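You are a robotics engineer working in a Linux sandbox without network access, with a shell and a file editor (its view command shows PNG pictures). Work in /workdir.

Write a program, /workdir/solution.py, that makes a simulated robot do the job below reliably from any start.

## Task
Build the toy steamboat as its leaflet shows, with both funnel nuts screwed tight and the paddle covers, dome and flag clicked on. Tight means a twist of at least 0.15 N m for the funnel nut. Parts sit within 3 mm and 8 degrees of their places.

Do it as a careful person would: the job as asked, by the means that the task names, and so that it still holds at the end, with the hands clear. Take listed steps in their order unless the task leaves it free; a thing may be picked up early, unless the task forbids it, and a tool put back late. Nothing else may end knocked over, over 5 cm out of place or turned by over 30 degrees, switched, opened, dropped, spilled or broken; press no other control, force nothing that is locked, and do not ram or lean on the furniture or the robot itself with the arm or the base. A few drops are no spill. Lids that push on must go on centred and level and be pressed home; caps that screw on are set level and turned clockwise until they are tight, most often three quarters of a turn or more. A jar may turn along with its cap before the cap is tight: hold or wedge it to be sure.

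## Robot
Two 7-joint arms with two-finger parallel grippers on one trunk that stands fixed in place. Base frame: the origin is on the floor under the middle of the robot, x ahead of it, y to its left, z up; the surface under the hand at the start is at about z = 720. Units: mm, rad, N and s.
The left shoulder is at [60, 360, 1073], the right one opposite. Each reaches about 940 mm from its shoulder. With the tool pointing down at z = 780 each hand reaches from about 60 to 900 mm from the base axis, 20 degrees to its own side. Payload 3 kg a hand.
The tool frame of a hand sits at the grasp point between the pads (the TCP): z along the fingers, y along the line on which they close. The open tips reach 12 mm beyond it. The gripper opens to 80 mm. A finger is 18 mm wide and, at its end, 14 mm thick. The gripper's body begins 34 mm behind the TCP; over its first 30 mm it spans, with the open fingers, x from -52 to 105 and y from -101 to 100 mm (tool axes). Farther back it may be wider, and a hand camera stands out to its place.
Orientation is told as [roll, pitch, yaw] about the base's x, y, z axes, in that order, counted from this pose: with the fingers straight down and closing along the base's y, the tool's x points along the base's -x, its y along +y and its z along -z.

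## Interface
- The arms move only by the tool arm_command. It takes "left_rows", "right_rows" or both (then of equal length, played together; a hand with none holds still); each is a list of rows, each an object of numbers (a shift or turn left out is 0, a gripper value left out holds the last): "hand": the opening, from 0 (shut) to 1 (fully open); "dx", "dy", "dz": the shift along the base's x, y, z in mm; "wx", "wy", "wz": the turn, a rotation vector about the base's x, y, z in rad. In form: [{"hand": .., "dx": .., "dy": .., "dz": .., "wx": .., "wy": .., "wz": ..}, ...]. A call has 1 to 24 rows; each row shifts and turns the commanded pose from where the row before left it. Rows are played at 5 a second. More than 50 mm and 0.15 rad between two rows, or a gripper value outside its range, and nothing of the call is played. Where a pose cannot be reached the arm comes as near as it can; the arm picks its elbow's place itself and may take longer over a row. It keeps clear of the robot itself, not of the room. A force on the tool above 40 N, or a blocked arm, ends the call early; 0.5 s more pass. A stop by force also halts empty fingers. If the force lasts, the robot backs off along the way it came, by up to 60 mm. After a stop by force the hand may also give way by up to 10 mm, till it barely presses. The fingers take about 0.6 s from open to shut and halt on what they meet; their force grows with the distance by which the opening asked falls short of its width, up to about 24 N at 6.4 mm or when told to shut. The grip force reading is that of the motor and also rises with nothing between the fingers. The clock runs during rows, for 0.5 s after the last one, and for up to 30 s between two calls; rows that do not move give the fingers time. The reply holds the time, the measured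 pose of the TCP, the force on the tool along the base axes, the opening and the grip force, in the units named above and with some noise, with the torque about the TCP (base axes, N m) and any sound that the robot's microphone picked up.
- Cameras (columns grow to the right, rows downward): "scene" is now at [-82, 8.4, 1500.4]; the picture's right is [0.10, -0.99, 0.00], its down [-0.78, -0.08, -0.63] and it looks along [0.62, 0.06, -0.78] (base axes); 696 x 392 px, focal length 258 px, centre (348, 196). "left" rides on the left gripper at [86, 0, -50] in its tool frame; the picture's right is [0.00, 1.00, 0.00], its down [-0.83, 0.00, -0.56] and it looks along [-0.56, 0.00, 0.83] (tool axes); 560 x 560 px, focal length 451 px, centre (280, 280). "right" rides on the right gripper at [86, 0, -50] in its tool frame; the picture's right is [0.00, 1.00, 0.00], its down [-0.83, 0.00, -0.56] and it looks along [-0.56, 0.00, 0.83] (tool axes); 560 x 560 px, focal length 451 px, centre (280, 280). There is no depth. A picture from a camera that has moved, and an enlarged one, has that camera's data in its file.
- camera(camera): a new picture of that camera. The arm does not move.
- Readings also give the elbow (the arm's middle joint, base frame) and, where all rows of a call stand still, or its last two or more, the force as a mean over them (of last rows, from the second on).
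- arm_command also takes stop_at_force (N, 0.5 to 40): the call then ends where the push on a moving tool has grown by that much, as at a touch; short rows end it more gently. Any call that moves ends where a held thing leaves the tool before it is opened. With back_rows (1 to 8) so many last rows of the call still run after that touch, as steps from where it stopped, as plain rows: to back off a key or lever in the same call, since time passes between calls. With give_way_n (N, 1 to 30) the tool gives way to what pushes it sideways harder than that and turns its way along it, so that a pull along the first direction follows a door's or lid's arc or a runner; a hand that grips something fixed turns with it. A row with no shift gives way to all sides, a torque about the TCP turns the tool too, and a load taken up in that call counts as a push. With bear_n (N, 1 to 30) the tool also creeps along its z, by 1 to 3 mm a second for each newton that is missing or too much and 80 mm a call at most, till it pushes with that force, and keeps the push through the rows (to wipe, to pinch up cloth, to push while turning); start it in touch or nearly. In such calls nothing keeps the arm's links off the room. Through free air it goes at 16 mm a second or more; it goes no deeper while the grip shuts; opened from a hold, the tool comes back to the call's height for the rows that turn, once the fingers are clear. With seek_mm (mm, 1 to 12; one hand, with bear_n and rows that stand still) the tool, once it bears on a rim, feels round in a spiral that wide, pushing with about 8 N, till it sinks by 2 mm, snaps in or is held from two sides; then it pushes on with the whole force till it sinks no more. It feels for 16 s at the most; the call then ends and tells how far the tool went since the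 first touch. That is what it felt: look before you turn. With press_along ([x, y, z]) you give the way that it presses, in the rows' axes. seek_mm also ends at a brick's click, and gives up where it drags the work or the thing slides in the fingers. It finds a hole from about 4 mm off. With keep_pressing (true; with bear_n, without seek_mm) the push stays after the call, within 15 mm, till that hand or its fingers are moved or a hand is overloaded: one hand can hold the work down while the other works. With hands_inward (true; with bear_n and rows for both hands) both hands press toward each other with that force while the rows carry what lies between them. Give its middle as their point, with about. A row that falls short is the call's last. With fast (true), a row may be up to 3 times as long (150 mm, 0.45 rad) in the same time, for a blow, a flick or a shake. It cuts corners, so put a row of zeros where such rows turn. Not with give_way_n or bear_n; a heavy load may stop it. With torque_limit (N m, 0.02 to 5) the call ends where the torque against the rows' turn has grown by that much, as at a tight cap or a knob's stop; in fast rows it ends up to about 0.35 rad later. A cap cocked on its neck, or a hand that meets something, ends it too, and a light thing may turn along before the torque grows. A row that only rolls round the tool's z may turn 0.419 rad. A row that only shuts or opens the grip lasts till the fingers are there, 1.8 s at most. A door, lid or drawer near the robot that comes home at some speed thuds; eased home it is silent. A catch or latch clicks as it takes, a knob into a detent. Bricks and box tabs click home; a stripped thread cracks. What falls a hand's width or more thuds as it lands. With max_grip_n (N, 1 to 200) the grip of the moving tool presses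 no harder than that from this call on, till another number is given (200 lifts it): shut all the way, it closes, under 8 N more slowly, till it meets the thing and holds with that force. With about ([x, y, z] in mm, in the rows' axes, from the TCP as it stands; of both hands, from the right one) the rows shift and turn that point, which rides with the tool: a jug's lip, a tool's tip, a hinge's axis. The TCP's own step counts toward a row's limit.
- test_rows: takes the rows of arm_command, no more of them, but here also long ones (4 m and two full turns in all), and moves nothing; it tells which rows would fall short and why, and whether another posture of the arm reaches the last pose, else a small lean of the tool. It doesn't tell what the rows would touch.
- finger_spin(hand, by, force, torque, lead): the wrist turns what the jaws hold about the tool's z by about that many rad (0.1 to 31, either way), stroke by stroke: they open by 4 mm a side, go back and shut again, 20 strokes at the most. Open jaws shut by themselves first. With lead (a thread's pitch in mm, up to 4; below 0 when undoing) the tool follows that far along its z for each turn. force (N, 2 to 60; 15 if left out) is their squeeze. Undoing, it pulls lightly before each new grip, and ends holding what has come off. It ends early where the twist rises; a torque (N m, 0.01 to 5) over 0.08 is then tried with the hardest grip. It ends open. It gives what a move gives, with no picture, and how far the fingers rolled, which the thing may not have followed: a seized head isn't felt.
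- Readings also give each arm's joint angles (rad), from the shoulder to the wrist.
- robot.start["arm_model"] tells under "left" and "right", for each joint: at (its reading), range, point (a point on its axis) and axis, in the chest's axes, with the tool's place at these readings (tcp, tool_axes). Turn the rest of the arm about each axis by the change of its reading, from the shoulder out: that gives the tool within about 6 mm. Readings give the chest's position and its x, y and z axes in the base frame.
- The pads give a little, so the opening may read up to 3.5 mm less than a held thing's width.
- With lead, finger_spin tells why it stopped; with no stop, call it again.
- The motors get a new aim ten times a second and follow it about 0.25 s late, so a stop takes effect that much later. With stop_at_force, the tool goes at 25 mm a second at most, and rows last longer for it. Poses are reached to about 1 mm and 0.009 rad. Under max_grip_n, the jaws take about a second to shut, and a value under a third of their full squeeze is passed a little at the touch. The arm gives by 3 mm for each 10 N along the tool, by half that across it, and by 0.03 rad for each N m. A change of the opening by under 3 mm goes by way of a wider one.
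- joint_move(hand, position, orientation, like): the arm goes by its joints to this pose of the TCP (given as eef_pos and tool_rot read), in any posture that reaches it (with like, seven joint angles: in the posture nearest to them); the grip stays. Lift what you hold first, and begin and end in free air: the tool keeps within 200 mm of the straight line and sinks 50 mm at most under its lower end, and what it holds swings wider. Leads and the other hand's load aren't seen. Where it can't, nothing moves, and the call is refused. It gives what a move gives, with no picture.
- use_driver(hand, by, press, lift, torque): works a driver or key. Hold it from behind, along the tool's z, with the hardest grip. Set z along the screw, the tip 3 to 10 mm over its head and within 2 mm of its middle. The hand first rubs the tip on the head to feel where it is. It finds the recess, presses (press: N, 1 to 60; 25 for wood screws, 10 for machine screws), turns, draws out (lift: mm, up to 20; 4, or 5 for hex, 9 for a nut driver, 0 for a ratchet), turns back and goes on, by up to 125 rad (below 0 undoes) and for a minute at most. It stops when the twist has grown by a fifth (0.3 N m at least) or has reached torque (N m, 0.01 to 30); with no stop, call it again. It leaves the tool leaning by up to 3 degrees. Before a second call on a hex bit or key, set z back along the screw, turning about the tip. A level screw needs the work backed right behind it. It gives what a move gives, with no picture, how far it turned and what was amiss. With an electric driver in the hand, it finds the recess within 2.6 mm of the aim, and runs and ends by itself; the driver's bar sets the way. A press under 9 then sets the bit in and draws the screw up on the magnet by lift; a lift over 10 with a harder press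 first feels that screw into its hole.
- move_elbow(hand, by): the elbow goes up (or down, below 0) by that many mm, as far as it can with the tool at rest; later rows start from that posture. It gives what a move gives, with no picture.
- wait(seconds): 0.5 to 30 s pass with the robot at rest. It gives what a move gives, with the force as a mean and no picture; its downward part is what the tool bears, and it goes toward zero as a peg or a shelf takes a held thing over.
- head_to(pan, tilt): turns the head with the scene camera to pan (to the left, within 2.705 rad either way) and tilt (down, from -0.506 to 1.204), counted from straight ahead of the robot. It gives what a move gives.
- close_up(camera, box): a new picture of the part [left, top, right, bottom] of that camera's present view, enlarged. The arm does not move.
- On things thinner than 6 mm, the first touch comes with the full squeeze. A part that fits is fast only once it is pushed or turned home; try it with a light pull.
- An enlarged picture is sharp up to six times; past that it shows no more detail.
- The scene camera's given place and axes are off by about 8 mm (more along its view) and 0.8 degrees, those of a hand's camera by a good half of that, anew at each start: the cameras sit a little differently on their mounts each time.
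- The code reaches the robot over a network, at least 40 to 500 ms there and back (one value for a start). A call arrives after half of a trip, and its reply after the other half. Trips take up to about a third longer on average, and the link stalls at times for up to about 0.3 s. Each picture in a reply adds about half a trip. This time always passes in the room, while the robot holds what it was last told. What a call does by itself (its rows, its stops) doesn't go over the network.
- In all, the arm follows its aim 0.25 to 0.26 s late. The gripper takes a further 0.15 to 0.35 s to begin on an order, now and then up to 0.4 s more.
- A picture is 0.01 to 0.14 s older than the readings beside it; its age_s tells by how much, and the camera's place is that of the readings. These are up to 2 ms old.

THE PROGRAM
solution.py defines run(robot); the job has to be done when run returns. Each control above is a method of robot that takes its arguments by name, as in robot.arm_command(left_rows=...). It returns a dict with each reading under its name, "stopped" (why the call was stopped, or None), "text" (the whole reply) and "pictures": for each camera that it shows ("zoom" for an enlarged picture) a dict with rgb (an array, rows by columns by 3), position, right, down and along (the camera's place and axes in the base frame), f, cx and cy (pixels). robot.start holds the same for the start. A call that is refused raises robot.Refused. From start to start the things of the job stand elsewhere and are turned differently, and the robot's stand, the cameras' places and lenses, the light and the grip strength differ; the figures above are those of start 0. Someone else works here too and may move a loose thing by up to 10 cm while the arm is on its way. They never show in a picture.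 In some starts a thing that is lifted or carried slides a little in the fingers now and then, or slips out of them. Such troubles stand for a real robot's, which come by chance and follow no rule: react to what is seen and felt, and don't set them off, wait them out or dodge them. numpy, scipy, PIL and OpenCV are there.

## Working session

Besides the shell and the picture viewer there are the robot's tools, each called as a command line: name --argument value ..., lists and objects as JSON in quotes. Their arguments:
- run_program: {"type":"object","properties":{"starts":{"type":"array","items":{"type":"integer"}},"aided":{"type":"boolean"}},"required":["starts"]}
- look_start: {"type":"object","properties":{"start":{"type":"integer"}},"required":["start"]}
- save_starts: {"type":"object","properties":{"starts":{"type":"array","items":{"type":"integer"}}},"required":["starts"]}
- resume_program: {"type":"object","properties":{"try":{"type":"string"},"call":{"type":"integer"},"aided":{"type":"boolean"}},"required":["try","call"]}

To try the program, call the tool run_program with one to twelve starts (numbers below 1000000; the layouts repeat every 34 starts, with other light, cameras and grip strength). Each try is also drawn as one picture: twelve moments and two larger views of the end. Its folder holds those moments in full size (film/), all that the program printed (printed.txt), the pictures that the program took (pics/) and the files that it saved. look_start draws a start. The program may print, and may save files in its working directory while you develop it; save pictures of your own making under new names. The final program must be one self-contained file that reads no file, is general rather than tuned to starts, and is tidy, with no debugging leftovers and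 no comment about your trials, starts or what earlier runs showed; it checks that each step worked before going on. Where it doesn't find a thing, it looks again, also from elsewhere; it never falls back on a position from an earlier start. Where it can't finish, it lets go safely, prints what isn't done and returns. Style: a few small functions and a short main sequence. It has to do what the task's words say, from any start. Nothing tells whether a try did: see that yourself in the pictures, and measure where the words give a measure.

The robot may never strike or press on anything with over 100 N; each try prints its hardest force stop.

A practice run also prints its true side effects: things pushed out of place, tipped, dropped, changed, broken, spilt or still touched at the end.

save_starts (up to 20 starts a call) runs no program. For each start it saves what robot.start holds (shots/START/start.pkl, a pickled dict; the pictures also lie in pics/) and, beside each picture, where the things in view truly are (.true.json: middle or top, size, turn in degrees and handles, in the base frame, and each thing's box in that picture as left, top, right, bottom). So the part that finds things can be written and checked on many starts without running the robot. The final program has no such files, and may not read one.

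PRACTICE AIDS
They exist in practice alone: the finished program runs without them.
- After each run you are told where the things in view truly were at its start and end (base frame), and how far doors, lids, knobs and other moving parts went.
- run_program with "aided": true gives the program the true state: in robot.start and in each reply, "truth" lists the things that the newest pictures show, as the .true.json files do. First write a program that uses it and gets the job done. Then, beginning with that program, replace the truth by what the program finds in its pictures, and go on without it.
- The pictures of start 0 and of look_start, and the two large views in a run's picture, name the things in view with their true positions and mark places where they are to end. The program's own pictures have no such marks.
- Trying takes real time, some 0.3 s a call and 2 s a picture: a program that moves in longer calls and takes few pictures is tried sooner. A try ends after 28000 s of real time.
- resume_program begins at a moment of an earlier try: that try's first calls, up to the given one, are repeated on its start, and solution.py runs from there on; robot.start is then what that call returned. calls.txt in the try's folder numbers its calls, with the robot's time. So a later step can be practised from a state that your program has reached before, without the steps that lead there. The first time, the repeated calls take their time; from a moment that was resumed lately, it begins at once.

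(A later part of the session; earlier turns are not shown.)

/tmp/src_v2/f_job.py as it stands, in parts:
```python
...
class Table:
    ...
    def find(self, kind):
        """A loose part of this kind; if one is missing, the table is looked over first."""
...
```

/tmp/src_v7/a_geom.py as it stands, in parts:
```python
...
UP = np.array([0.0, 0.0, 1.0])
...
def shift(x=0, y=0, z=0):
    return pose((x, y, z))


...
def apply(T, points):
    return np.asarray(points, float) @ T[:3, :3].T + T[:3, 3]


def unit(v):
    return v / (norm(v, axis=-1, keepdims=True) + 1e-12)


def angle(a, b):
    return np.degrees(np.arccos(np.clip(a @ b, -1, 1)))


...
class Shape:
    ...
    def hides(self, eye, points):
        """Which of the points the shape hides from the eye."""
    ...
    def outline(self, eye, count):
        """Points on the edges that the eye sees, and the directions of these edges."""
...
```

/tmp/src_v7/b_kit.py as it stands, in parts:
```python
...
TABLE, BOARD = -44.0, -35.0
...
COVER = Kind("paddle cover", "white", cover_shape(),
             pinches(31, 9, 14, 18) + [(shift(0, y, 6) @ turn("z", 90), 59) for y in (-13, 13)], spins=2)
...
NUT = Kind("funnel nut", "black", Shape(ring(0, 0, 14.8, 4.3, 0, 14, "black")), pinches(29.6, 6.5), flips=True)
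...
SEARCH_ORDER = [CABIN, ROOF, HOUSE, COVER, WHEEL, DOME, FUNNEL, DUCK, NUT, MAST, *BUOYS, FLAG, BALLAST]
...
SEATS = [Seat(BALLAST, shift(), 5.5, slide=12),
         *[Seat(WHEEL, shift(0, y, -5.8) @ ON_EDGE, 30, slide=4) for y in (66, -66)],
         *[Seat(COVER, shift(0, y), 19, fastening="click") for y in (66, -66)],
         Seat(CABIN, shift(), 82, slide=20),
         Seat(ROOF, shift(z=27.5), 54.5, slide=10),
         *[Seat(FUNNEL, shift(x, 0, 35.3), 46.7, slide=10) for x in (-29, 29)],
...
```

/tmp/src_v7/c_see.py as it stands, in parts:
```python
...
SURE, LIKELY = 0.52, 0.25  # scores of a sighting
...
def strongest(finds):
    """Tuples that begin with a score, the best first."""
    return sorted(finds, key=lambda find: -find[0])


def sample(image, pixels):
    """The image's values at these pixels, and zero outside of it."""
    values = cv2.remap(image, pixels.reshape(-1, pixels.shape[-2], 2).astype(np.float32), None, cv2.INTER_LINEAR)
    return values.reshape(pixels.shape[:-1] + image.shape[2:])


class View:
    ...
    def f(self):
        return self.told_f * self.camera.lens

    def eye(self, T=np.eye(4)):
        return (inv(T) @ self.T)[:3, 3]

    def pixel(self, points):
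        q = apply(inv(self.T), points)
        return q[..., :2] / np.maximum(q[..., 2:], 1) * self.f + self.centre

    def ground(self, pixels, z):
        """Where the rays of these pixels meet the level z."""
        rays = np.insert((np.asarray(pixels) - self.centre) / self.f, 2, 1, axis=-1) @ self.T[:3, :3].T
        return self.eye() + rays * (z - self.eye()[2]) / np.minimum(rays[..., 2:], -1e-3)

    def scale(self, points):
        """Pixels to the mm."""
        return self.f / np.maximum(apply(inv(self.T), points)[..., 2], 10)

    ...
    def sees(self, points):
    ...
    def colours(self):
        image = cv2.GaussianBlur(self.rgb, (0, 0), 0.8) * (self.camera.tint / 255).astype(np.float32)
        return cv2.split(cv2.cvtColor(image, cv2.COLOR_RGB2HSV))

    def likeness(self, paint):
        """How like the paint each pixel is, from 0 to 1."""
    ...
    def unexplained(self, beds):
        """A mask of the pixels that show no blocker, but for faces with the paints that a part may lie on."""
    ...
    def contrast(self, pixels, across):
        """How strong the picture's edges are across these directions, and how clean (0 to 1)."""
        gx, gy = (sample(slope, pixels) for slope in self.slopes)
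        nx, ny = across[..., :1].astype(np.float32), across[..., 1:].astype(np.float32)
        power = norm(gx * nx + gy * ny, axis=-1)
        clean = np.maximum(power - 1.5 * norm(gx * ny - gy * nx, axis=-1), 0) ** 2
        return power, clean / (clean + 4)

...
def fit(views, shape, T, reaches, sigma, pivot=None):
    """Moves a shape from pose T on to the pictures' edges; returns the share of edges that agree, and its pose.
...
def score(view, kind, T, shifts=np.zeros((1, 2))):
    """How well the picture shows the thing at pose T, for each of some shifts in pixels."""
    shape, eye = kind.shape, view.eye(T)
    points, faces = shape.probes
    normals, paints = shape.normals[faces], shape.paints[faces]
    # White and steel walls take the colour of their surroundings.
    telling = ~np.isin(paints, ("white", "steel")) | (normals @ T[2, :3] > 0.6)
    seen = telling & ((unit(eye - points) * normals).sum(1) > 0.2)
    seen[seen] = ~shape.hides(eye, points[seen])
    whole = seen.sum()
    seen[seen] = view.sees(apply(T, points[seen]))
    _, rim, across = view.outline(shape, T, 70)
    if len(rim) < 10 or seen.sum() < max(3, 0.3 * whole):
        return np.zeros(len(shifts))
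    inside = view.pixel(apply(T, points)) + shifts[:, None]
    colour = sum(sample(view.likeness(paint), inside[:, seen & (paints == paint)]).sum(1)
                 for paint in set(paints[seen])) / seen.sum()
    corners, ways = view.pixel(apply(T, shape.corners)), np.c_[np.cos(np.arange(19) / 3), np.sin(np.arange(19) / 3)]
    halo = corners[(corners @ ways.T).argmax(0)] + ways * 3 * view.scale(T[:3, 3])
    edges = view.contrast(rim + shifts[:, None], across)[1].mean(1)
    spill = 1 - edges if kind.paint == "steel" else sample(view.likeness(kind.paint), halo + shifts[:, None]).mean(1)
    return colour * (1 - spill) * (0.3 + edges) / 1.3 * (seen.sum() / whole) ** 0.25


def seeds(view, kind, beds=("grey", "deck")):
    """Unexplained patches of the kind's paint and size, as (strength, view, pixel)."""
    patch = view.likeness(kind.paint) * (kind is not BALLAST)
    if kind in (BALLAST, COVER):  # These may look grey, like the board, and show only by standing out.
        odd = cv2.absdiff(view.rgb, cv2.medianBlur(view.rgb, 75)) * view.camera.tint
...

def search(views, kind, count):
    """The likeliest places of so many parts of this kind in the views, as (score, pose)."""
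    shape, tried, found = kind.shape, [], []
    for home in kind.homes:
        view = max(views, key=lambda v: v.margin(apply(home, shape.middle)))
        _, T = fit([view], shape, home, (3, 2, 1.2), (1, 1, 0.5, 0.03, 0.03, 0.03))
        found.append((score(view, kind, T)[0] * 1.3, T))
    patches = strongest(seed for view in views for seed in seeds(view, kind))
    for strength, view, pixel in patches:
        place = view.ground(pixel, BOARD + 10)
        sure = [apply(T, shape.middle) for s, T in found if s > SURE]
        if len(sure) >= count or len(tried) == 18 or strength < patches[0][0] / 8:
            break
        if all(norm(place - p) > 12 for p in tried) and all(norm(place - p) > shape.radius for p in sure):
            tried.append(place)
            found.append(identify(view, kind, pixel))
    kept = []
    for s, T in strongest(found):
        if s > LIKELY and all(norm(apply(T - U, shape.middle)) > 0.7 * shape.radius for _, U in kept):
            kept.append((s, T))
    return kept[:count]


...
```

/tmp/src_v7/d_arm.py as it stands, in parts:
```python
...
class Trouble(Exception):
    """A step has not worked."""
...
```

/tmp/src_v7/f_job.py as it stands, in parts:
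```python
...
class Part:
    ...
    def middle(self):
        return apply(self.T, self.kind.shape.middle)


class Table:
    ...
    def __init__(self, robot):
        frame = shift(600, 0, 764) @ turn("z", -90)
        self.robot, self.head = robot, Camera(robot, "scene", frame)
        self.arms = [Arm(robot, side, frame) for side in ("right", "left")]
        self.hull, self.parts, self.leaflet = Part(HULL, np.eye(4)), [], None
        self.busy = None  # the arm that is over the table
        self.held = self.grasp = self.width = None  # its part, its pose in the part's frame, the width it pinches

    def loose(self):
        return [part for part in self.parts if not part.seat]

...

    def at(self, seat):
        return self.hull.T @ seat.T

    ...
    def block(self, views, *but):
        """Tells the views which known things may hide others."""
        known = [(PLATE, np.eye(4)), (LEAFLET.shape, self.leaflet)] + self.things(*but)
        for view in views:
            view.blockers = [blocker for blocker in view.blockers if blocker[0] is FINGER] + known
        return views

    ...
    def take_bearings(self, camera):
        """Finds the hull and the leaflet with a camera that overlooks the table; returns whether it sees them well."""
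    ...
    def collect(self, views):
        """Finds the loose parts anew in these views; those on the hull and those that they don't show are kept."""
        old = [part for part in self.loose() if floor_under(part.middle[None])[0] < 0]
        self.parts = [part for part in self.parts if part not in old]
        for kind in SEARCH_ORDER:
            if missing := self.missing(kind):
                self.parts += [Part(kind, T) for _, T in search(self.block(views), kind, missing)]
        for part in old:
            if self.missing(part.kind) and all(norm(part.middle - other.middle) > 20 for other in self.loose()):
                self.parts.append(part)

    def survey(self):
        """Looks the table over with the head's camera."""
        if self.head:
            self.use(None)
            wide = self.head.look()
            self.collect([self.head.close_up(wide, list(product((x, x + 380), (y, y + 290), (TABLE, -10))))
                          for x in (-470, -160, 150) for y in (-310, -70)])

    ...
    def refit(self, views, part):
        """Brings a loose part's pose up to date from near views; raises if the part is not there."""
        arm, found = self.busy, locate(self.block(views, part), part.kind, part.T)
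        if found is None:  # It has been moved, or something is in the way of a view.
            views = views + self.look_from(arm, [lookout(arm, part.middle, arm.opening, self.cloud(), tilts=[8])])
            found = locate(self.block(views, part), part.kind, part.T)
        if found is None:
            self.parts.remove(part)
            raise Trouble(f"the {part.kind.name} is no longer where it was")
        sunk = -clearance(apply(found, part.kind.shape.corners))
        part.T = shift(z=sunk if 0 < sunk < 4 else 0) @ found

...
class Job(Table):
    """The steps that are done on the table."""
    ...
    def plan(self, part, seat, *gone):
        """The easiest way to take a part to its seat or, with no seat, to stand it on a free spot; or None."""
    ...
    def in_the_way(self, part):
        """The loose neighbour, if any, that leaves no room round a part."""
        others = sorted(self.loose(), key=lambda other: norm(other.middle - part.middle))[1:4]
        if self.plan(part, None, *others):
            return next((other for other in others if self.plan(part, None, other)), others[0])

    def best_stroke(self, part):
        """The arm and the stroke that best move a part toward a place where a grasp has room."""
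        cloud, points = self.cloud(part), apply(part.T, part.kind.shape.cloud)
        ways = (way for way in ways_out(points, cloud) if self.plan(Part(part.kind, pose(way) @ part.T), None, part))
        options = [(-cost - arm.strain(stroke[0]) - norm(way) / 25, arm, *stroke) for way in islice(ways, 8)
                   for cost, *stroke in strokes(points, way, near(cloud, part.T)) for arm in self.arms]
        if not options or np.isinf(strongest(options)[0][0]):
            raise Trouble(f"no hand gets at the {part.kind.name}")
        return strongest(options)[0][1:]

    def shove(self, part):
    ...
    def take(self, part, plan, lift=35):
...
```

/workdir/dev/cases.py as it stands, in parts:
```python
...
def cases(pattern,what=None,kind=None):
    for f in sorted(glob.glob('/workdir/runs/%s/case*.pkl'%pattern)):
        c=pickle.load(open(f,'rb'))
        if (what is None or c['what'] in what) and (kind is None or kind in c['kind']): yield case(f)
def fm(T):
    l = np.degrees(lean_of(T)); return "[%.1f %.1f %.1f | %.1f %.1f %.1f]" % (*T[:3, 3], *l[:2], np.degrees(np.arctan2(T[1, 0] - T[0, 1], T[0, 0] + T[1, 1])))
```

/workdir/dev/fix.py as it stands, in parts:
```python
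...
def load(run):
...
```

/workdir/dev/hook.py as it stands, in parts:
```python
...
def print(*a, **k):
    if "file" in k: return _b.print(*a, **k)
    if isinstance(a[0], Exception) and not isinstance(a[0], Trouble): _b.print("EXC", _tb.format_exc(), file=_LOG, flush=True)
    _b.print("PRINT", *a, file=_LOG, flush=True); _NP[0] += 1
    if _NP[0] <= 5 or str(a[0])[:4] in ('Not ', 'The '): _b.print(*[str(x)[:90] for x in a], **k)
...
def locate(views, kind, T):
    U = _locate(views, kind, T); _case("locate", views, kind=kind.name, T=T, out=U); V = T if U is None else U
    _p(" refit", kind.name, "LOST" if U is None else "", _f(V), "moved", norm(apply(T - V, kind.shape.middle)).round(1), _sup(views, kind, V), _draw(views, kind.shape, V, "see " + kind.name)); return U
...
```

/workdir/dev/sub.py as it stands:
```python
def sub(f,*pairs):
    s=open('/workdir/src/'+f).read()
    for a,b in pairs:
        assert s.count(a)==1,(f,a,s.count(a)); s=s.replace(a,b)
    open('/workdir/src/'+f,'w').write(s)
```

View /workdir/m.png

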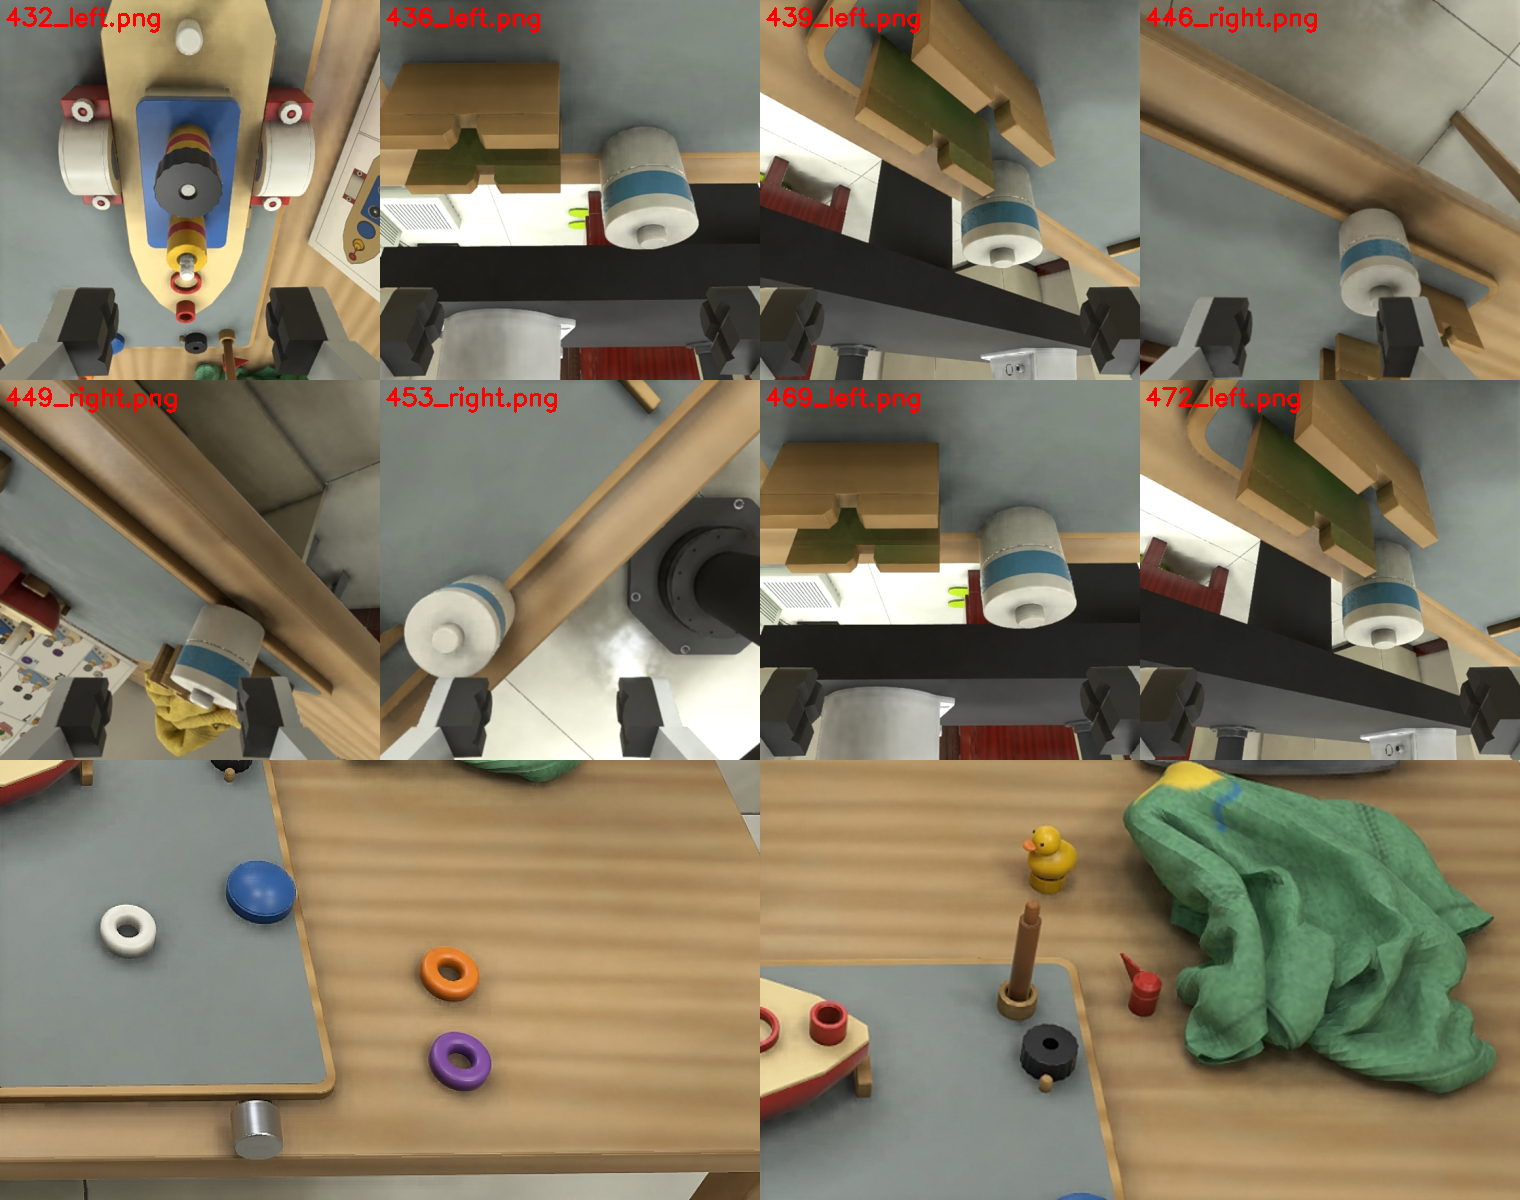

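```bash
cd /workdir; export OMP_NUM_THREADS=1; cat > dev/replay.py <<'E'
import glob,json,sys,time,pickle
exec(''.join(open(f).read() for f in sorted(glob.glob(__import__('os').environ.get('SRC','/workdir/src')+'/*.py'))))
np.set_printoptions(suppress=True,precision=2,linewidth=200)
def pic(f):
    j=json.load(open(f[:-4]+'.json')); j['rgb']=np.ascontiguousarray(cv2.imread(f)[:,:,::-1]); return j
def files(run): return sorted(glob.glob('/workdir/runs/%s/pics/*.png'%run),key=lambda f:int(f.split('/')[-1].split('_')[0]))
class Tape:
    start=pickle.load(open('/workdir/shots/0/start.pkl','rb'))
    def __init__(s,run): s.fs=[f for f in files(run)[3:] if 'scene' in f or 'zoom' in f]
    def camera(s,camera): return dict(pictures={camera:pic(s.fs.pop(0))})
    def close_up(s,camera,box): return dict(pictures=dict(zoom=pic(s.fs.pop(0))))
def begin(run):
    job=Job(Tape(run)); job.take_bearings(job.head); return job
E
cat > /tmp/r1.py <<'E'
exec(open('/workdir/dev/replay.py').read())
job=begin('031_start142'); print('tint',job.head.tint)
_id=identify
def identify(view,kind,pixel,z=None):
    s,T=_id(view,kind,pixel,z)
    if kind is NUT: print('  id',view.ground(pixel,BOARD+10)[:2].round(),'%.2f'%s,T[:3,3].round(),round(angle(UP,T[:3,2])))
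    return s,T
_search=search
def search(views,kind,count):
    if kind is NUT:
        print([(round(float(s),2),*v.ground(p,BOARD+10)[:2].round().tolist()) for s,v,p in strongest(x for v in views for x in seeds(v,kind))[:22]])
        v=views[-1]; T=shift(297,10,BOARD); s,T=fit([v],NUT.shape,T,(3,2,1,.6),(3,3,.1,.01,.01,.01)); print('true',s,T[:3,3],score(v,NUT,T))
        u=v.pixel(T[:3,3]).astype(int); c=lambda im:cv2.resize(im[u[1]-70:u[1]+50,u[0]-60:u[0]+60],(360,360)); g=lambda m:cv2.cvtColor((m*255).astype(np.uint8),cv2.COLOR_GRAY2BGR)
        cv2.imwrite('/workdir/m.png',np.hstack([c(v.rgb[:,:,::-1]),c(g(v.likeness('black'))),c(g(v.unexplained(('grey','deck'))))]))
    return _search(views,kind,count)
job.survey(); print([(p.kind.name,p.middle[:2].round().tolist()) for p in job.parts if p.kind is NUT])
E
python /tmp/r1.py
```

```text
tint [1.02 0.98 1.02]
[(0.46, -109.0, -129.0), (0.43, 295.0, 8.0), (0.41, -111.0, -128.0), (0.36, 57.0, -70.0), (0.35, 179.0, -26.0), (0.34, 178.0, -26.0), (0.32, -93.0, -51.0), (0.3, 374.0, 156.0), (0.3, -92.0, -51.0), (0.3, -94.0, -49.0), (0.3, -199.0, -162.0), (0.29, 110.0, -58.0), (0.28, 481.0, 155.0), (0.27, -189.0, -239.0), (0.26, -223.0, 0.0), (0.26, 378.0, 44.0), (0.26, 398.0, 96.0), (0.25, -221.0, -238.0), (0.25, -61.0, -73.0), (0.24, 59.0, -176.0), (0.24, 501.0, 42.0), (0.24, 502.0, 113.0)]
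true 0.7298585301625418 [298.07  10.66 -35.  ] [0.45]
  id [-109. -129.] 0.51 [-110. -121.  -35.] 0
  id [295.   8.] 0.38 [298.  11. -35.] 0
  id [ 57. -70.] 0.14 [ 45. -81. -18.] 100
  id [179. -26.] 0.14 [177. -28. -19.] 94
  id [-93. -51.] 0.13 [-96. -51. -20.] 36
  id [374. 156.] 0.11 [371. 172. -28.] 93
  id [-199. -162.] 0.10 [-204. -173.  -20.] 78
  id [110. -58.] 0.17 [103. -68. -27.] 35
  id [481. 155.] 0.11 [487. 170. -44.] 0
  id [-189. -239.] 0.40 [-180. -249.  -22.] 58
  id [-223.    0.] 0.19 [-225.   12.  -20.] 88
  id [378.  44.] 0.29 [374.  55. -28.] 96
  id [398.  96.] 0.20 [402.  99. -29.] 85
  id [-221. -238.] 0.17 [-228. -243.  -24.] 49
  id [-61. -73.] 0.15 [-55. -73. -20.] 86
  id [  59. -176.] 0.18 [  66. -176.  -28.] 29
  id [501.  42.] 0.15 [495.  42. -29.] 79
  id [502. 113.] 0.15 [502. 113. -39.] 21
[('funnel nut', [-110.0, -121.0]), ('funnel nut', [-180.0, -243.0])]
```

View /workdir/m.png

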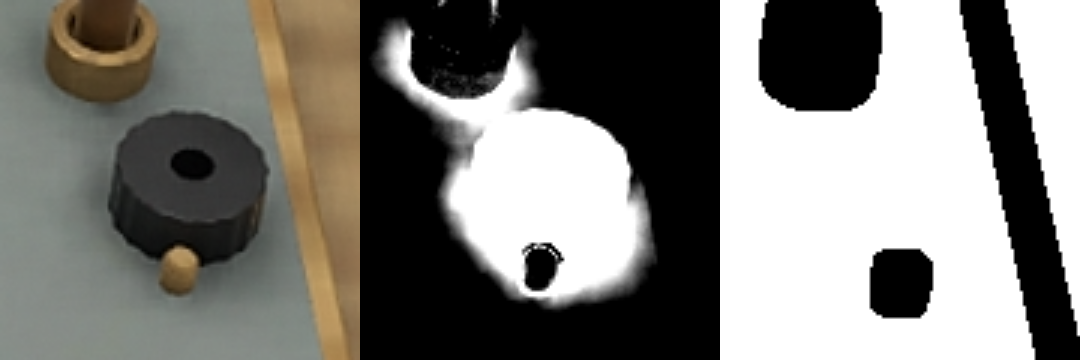

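```bash
cd /workdir; export OMP_NUM_THREADS=1; cat > /tmp/r2.py <<'E'
exec(open('/workdir/dev/replay.py').read())
runs=[r.split('/')[-1] for p in ('031','027','025','022','021','019') for r in sorted(glob.glob('/workdir/runs/%s_*'%p))]
seen=set(); runs=[r for r in runs if (int(r[9:])%34<20 or int(r[9:])%34==31) and not (r[9:] in seen or seen.add(r[9:]))][int(sys.argv[1])::2]
del SEARCH_ORDER[SEARCH_ORDER.index(NUT)+1:]
rows=[]; _id=identify; t0=time.time()
def identify(view,kind,pixel,z=None):
    s,T=_id(view,kind,pixel,z)
    if kind is NUT:
        if s>.1:
            sh=kind.shape; eye=view.eye(T); P,F=sh.probes; ok=(unit(eye-P)*sh.normals[F]).sum(1)>.2; ok[ok]=~sh.hides(eye,P[ok]); whole=ok.sum(); ok[ok]=view.sees(apply(T,P[ok]))
            _,rim,ac=view.outline(sh,T,70)
            if len(rim)>=10 and ok.sum()>3:
                ins=view.pixel(apply(T,P[ok]))[None]; C=view.pixel(apply(T,sh.corners)); W=np.c_[np.cos(np.arange(19)/3),np.sin(np.arange(19)/3)]; halo=(C[(C@W.T).argmax(0)]+W*3*view.scale(T[:3,3]))[None]
                V=view.colours()[2]; L=view.likeness('black'); m=apply(job.head.frame@T,sh.middle)
                rows.append(dict(run=run,true=min(norm(m[:2]-t[:2]) for t in truth)<28,s=s,xy=apply(T,sh.middle)[:2],tilt=angle(UP,T[:3,2]),col=sample(L,ins).mean(),spill=sample(L,halo).mean(),edges=view.contrast(rim[None],ac)[1].mean(),vin=sample(V,ins)[0],vout=sample(V,halo)[0],seen=ok.sum()/whole))
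        return min(s,.5),T
    return s,T
for run in runs:
    if time.time()-t0>150: break
    truth=[np.array(t['centre']) for c in ('scene','left','right') for t in json.load(open('/workdir/shots/%d/pics/000_%s.true.json'%(int(run[9:])%34,c)))['things'] if t['name']=='funnel nut']
    try: job=begin(run); job.survey()
    except Exception as e: print(run,repr(e)[:80])
pickle.dump(rows,open('/tmp/nuts%s.pkl'%sys.argv[1],'wb')); print(len(set(r['run'] for r in rows)),'of',len(runs))
E
(timeout 200 python /tmp/r2.py 0 &); timeout 200 python /tmp/r2.py 1; sleep 8; cat > /tmp/r3.py <<'E'
import pickle,numpy as np
R=pickle.load(open('/tmp/nuts0.pkl','rb'))+pickle.load(open('/tmp/nuts1.pkl','rb'))
T=[r for r in R if r['true'] and r['s']>.25]; G=[r for r in R if not r['true'] and r['s']>.22]
q=lambda x:np.percentile(x,[0,5,50,95,100]).round(2)
print(len(T),len(G))
for n,f in dict(s=lambda r:r['s'],tilt=lambda r:r['tilt'],col=lambda r:r['col'],spill=lambda r:r['spill'],edges=lambda r:r['edges'],vin=lambda r:r['vin'].mean(),v20=lambda r:np.percentile(r['vin'],20),vout=lambda r:r['vout'].mean(),seen=lambda r:r['seen']).items(): print(n,q([f(r) for r in T]),q([f(r) for r in G]))
for r in sorted(G,key=lambda r:-r['s'])[:8]: print(r['run'],r['xy'].round(),'s%.2f t%.0f e%.2f sp%.2f'%(r['s'],r['tilt'],r['edges'],r['spill']))
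E
python /tmp/r3.py
```

```text
025_start87 IndexError('pop from empty list')
021_start10 IndexError('pop from empty list')
021_start13 IndexError('pop from empty list')
019_start0 IndexError('pop from empty list')
019_start18 IndexError('pop from empty list')
14 of 19
021_start11 IndexError('pop from empty list')
021_start19 IndexError('pop from empty list')
019_start14 IndexError('pop from empty list')
019_start6 IndexError('pop from empty list')
16 of 20
57 46
s [0.35 0.42 0.53 0.76 0.77] [0.22 0.22 0.26 0.39 0.6 ]
tilt [1.000e-02 3.000e-02 1.700e-01 2.920e+01 3.633e+01] [  0.12  26.17  88.28  97.73 114.91]
col [0.76 0.87 0.99 1.   1.  ] [0.59 0.72 0.88 0.97 1.  ]
spill [0.   0.   0.34 0.47 0.52] [0.02 0.1  0.26 0.43 0.47]
edges [0.82 0.88 0.94 0.96 0.99] [0.41 0.42 0.57 0.7  0.95]
vin [0.16 0.17 0.2  0.26 0.4 ] [0.18 0.27 0.35 0.39 0.41]
v20 [0.1  0.1  0.12 0.25 0.39] [0.13 0.18 0.29 0.36 0.37]
vout [0.39 0.42 0.46 0.58 0.66] [0.34 0.42 0.47 0.71 0.73]
seen [1. 1. 1. 1. 1.] [0.84 0.9  1.   1.   1.  ]
027_start5 [ 337. -159.] s0.60 t21 e0.91 sp0.20
027_start5 [ -80. -209.] s0.57 t0 e0.95 sp0.32
031_start142 [-180. -243.] s0.40 t58 e0.67 sp0.09
027_start1 [230.  29.] s0.36 t46 e0.62 sp0.21
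027_start16 [-226. -242.] s0.33 t115 e0.68 sp0.26
031_start151 [-195. -166.] s0.33 t52 e0.67 sp0.21
027_start65 [ -29. -112.] s0.32 t96 e0.53 sp0.15
027_start72 [ 49. -80.] s0.32 t91 e0.65 sp0.26
```

```bash
cd /workdir; export OMP_NUM_THREADS=1; cat /tmp/t10.py; python - <<'E'
exec(open('dev/sub.py').read())
sub('c_see.py',
('''    corners, ways = view.pixel(apply(T, shape.corners)), np.c_[np.cos(np.arange(19) / 3), np.sin(np.arange(19) / 3)]
    halo = corners[(corners @ ways.T).argmax(0)] + ways * 3 * view.scale(T[:3, 3])
    edges = view.contrast(rim + shifts[:, None], across)[1].mean(1)
    spill = 1 - edges if kind.paint == "steel" else sample(view.likeness(kind.paint), halo + shifts[:, None]).mean(1)
''','''    edges = view.contrast(rim + shifts[:, None], across)[1].mean(1)
    if kind.paint in ("steel", "black"):  # The board and the shadows look the same, but have no sharp edges.
        spill = 1 - edges
    else:
        corners, a = view.pixel(apply(T, shape.corners)), np.arange(19) / 3
        ways = np.c_[np.cos(a), np.sin(a)]
        halo = corners[(corners @ ways.T).argmax(0)] + ways * 3 * view.scale(T[:3, 3])
        spill = sample(view.likeness(kind.paint), halo + shifts[:, None]).mean(1)
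'''),
('''def search(views, kind, count):
    """The likeliest places of so many parts of this kind in the views, as (score, pose)."""
    shape, tried, found = kind.shape, [], []
''','''def search(views, kind, count, doubts=()):
    """The likeliest places of so many parts of this kind, as (score, pose); those near doubtful ones count less."""
    def trust(T):
        return 0.5 ** sum(norm(apply(T, shape.middle) - place) < 30 for place in doubts)

    shape, tried, found = kind.shape, [], []
'''),
("for s, T in found if s > SURE]","for s, T in found if s * trust(T) > SURE]"),
('''    for s, T in strongest(found):
        if s > LIKELY and all(norm(apply(T - U''','''    for s, T in sorted(found, key=lambda find: -find[0] * trust(find[1])):
        if s > LIKELY and all(norm(apply(T - U'''))
sub('f_job.py',
('''        self.busy = None  # the arm''','''        self.doubted = []  # sightings that have come to nothing
        self.busy = None  # the arm'''),
('''    def at(self, seat):
''','''    def doubt(self, part):
        self.parts.remove(part)
        self.doubted.append(part)

    def at(self, seat):
'''),
('''                self.parts += [Part(kind, T) for _, T in search(self.block(views), kind, missing)]
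''','''                doubts = [part.middle for part in self.doubted if part.kind is kind]
                self.parts += [Part(kind, T) for _, T in search(self.block(views), kind, missing, doubts)]
'''),
('''            self.parts.remove(part)
            raise Trouble(f"the {part.kind.name} is no longer where it was")''','''            self.doubt(part)
            raise Trouble(f"the {part.kind.name} is not where it was seen")'''),
('''        if not options or np.isinf(strongest(options)[0][0]):
            raise Trouble(f"no hand gets at the {part.kind.name}")
        return strongest(options)[0][1:]
''','''        if options and np.isfinite(strongest(options)[0][0]):
            return strongest(options)[0][1:]
        if not part.fast:
            self.doubt(part)
        raise Trouble(f"no hand gets at the {part.kind.name}")
'''))
E
python /tmp/r1.py | tail -8; cat dev/cases.py | head -30; grep -h "plan paddle cover seat" runs/02[1-5]_*/log.txt | grep -c w31;  grep "plan paddle cover seat" runs/02[1-5]_*/log.txt | grep w59 | cut -c1-150
```

```text
exec(open('/workdir/dev/cases.py').read())
n=0
for c in cases(sys.argv[1],['locate']):
    U=locate(c['views'],c['kind'],c['T']); V=c['out']; n+=1; k=c['kind']
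    if (U is None)!=(V is None) or U is not None and (norm(apply(U-V,k.shape.middle))>1 or angle(U[:3,2],V[:3,2])>3):
        print(c['run'],c['n'],k.name,'old',None if V is None else fm(V),'new',None if U is None else fm(U),flush=True)
print(n,'cases')
tint [1.02 0.98 1.02]
exec(open('/workdir/dev/lib.py').read())
KINDS={k.name:k for k in SEARCH_ORDER+[LEAFLET,HULL]}
def case(f):
    c=pickle.load(open(f,'rb')); vs=[]
    for d in c['views']:
        v=View.__new__(View); cam=Camera(None,'x',None); cam.frame,cam.mount,cam.lens,cam.tint,cam.offset=d['cam']
        v.camera,v.told,v.told_f,v.centre=cam,d['told'],d['f'],d['centre']; v.rgb=cv2.imdecode(d['png'],1); v.size=np.array(v.rgb.shape[1::-1]); v.maps={}
        v.blockers=[]
        for n,T in d['blockers']:
            if n=='fixtures': v.blockers+=[(HULL.shape,T),(PLATE,T),(HOLDERS,T)]
            else: v.blockers.append((dict(finger=FINGER,plate=PLATE,holders=HOLDERS).get(n) or KINDS[n].shape,T))
        vs.append(v)
    c['views']=vs; c['kind']=KINDS[c['kind']]; c['n']=int(f[-7:-4]); c['run']=f.split('/')[-2]; return c
def cases(pattern,what=None,kind=None):
    for f in sorted(glob.glob('/workdir/runs/%s/case*.pkl'%pattern)):
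        c=pickle.load(open(f,'rb'))
        if (what is None or c['what'] in what) and (kind is None or kind in c['kind']): yield case(f)
def fm(T):
    l = np.degrees(lean_of(T)); return "[%.1f %.1f %.1f | %.1f %.1f %.1f]" % (*T[:3, 3], *l[:2], np.degrees(np.arctan2(T[1, 0] - T[0, 1], T[0, 0] + T[1, 1])))
131Traceback (most recent call last):
  File "/tmp/r1.py", line 16, in <module>
    job.survey(); print([(p.kind.name,p.middle[:2].round().tolist()) for p in job.parts if p.kind is NUT])
    ~~~~~~~~~~^^
  File "<string>", line 1307, in survey
  File "<string>", line 1297, in collect
TypeError: search() takes 3 positional arguments but 4 were given
```

```bash
cd /workdir; export OMP_NUM_THREADS=1; sed -i 's/def search(views,kind,count):/def search(views,kind,count,*d):/; s/_search(views,kind,count)/_search(views,kind,count,*d)/' /tmp/r1.py; python /tmp/r1.py | tail -4
cat > /tmp/r4.py <<'E'
exec(open('/workdir/dev/cases.py').read())
n=0
for c in cases('02*',['locate'],'nut'):
    U=locate(c['views'],c['kind'],c['T']); V=c['out']; n+=1; k=c['kind']
    if (U is None)!=(V is None) or U is not None and (norm(apply(U-V,k.shape.middle))>1 or angle(U[:3,2],V[:3,2])>3):
        print(c['run'],c['n'],k.name,'old',None if V is None else fm(V),'new',None if U is None else fm(U),flush=True)
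    if U is not None: print('%.2f'%max(score(v,k,U)[0] for v in c['views']),end=' ')
print(n,'cases')
E
(python /tmp/r4.py > /tmp/r4.out 2>&1 &)
cat > /tmp/r5.py <<'E'
exec(open('/workdir/dev/pl.py').read())
runs={}
for f in sorted(glob.glob('/workdir/runs/0[12]*_start*/state03.pkl')):
    r=f.split('/')[-2]
    if int(r[:3])>=19: runs[int(r[9:])%34]=r
g7=grasps
def g8(kind): return [g for g in g7(kind) if not (kind is COVER and g[2]>50 and 20<angle(UP,g[1][:3,2])<55)]
for L,run in sorted(runs.items()):
    res=[]
    for grasps in (g7,g8):
        job=load(run,3); out=[]
        for seat in SEATS[3:5]:
            c=[p for p in job.loose() if p.kind is COVER]
            if not c: continue
            part=min(c,key=lambda p:norm(p.middle-seat.T[:3,3]))
            for _ in range(4):
                p=job.plan(part,seat) or job.plan(part,None); q=part
                if not p and (o:=job.in_the_way(part)): p,q=job.plan(o,None),o
                if not p: out.append('NONE'); break
                out.append('%s w%.0f %.0f'%('seat' if p.seat else 'aside' if q is part else 'away',p.width,angle(p.start[:3,2],p.take[:3,2])))
                if p.seat: break
                q.T=p.put@inv(inv(p.start)@p.take)
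            part.T,part.seat=seat.T,seat
        res.append(' | '.join(out))
    if res[0]!=res[1] or 'w59' in res[0]: print(L,res[0],' ==> ',res[1])
E
python /tmp/r5.py; sleep 5; cat /tmp/r4.out; diff <(grep -A1 '^COVER' /tmp/src_v6/b_kit.py) <(grep -A1 '^COVER' src/b_kit.py)
```

```text
true 0.7298585301625418 [298.07  10.66 -35.  ] [0.88]
  id [-109. -129.] 0.80 [-110. -121.  -35.] 0
  id [295.   8.] 0.74 [298.  11. -35.] 0
[('funnel nut', [-110.0, -121.0]), ('funnel nut', [298.0, 11.0])]
9 seat w59 25 | seat w31 0  ==>  aside w31 12 | seat w31 0 | seat w31 0
10 seat w59 25 | seat w31 0  ==>  NONE | seat w31 0
0.78 0.68 0.80 0.79 021_start11 31 funnel nut old None new [28.8 -66.2 -25.3 | 0.4 95.0 88.2]
```

```bash
cd /workdir; cat /tmp/r4.out | tail -30; ps aux | grep python | head; md5sum solution.py /tmp/solution_v7.py; diff -r src /tmp/src_v7; wc -l solution.py
```

```text
0.78 0.68 0.80 0.79 021_start11 31 funnel nut old None new [28.8 -66.2 -25.3 | 0.4 95.0 88.2]
0.01 0.73 0.52 0.76 0.78 0.87 0.80 0.74 0.84 0.86 0.81 0.64 0.79 0.87 0.73 0.73 0.90 0.77 0.71 0.80 0.88 0.79 0.91 0.90 0.85 0.83 0.89 0.83 0.71 0.71 0.82 0.74 0.84 0.83 023_start2 55 funnel nut old [-5.8 -22.6 35.9 | 0.0 -0.0 -1.3] new None
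agent     5944  0.0  0.0   4320  2648 ?        S    22:07   0:00 grep python
f8f32d14cb2a606ddb675b3ac5b96af7  solution.py
f8f32d14cb2a606ddb675b3ac5b96af7  /tmp/solution_v7.py
diff -r src/c_see.py /tmp/src_v7/c_see.py
239a240,241
>     corners, ways = view.pixel(apply(T, shape.corners)), np.c_[np.cos(np.arange(19) / 3), np.sin(np.arange(19) / 3)]
>     halo = corners[(corners @ ways.T).argmax(0)] + ways * 3 * view.scale(T[:3, 3])
241,247c243
<     if kind.paint in ("steel", "black"):  # The board and the shadows look the same, but have no sharp edges.
<         spill = 1 - edges
<     else:
<         corners, a = view.pixel(apply(T, shape.corners)), np.arange(19) / 3
<         ways = np.c_[np.cos(a), np.sin(a)]
<         halo = corners[(corners @ ways.T).argmax(0)] + ways * 3 * view.scale(T[:3, 3])
<         spill = sample(view.likeness(kind.paint), halo + shifts[:, None]).mean(1)
---
>     spill = 1 - edges if kind.paint == "steel" else sample(view.likeness(kind.paint), halo + shifts[:, None]).mean(1)
342,346c338,339
< def search(views, kind, count, doubts=()):
<     """The likeliest places of so many parts of this kind, as (score, pose); those near doubtful ones count less."""
<     def trust(T):
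<         return 0.5 ** sum(norm(apply(T, shape.middle) - place) < 30 for place in doubts)
< 
---
> def search(views, kind, count):
>     """The likeliest places of so many parts of this kind in the views, as (score, pose)."""
355c348
<         sure = [apply(T, shape.middle) for s, T in found if s * trust(T) > SURE]
---
>         sure = [apply(T, shape.middle) for s, T in found if s > SURE]
362c355
<     for s, T in sorted(found, key=lambda find: -find[0] * trust(find[1])):
---
>     for s, T in strongest(found):
diff -r src/f_job.py /tmp/src_v7/f_job.py
23d22
<         self.doubted = []  # sightings that have come to nothing
33,36d31
<     def doubt(self, part):
<         self.parts.remove(part)
<         self.doubted.append(part)
< 
155,156c150
<                 doubts = [part.middle for part in self.doubted if part.kind is kind]
<                 self.parts += [Part(kind, T) for _, T in search(self.block(views), kind, missing, doubts)]
---
>                 self.parts += [Part(kind, T) for _, T in search(self.block(views), kind, missing)]
194,195c188,189
<             self.doubt(part)
<             raise Trouble(f"the {part.kind.name} is not where it was seen")
---
>             self.parts.remove(part)
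>             raise Trouble(f"the {part.kind.name} is no longer where it was")
305,309c299,301
<         if options and np.isfinite(strongest(options)[0][0]):
<             return strongest(options)[0][1:]
<         if not part.fast:
<             self.doubt(part)
<         raise Trouble(f"no hand gets at the {part.kind.name}")
---
>         if not options or np.isinf(strongest(options)[0][0]):
>             raise Trouble(f"no hand gets at the {part.kind.name}")
>         return strongest(options)[0][1:]
1651 solution.py
```

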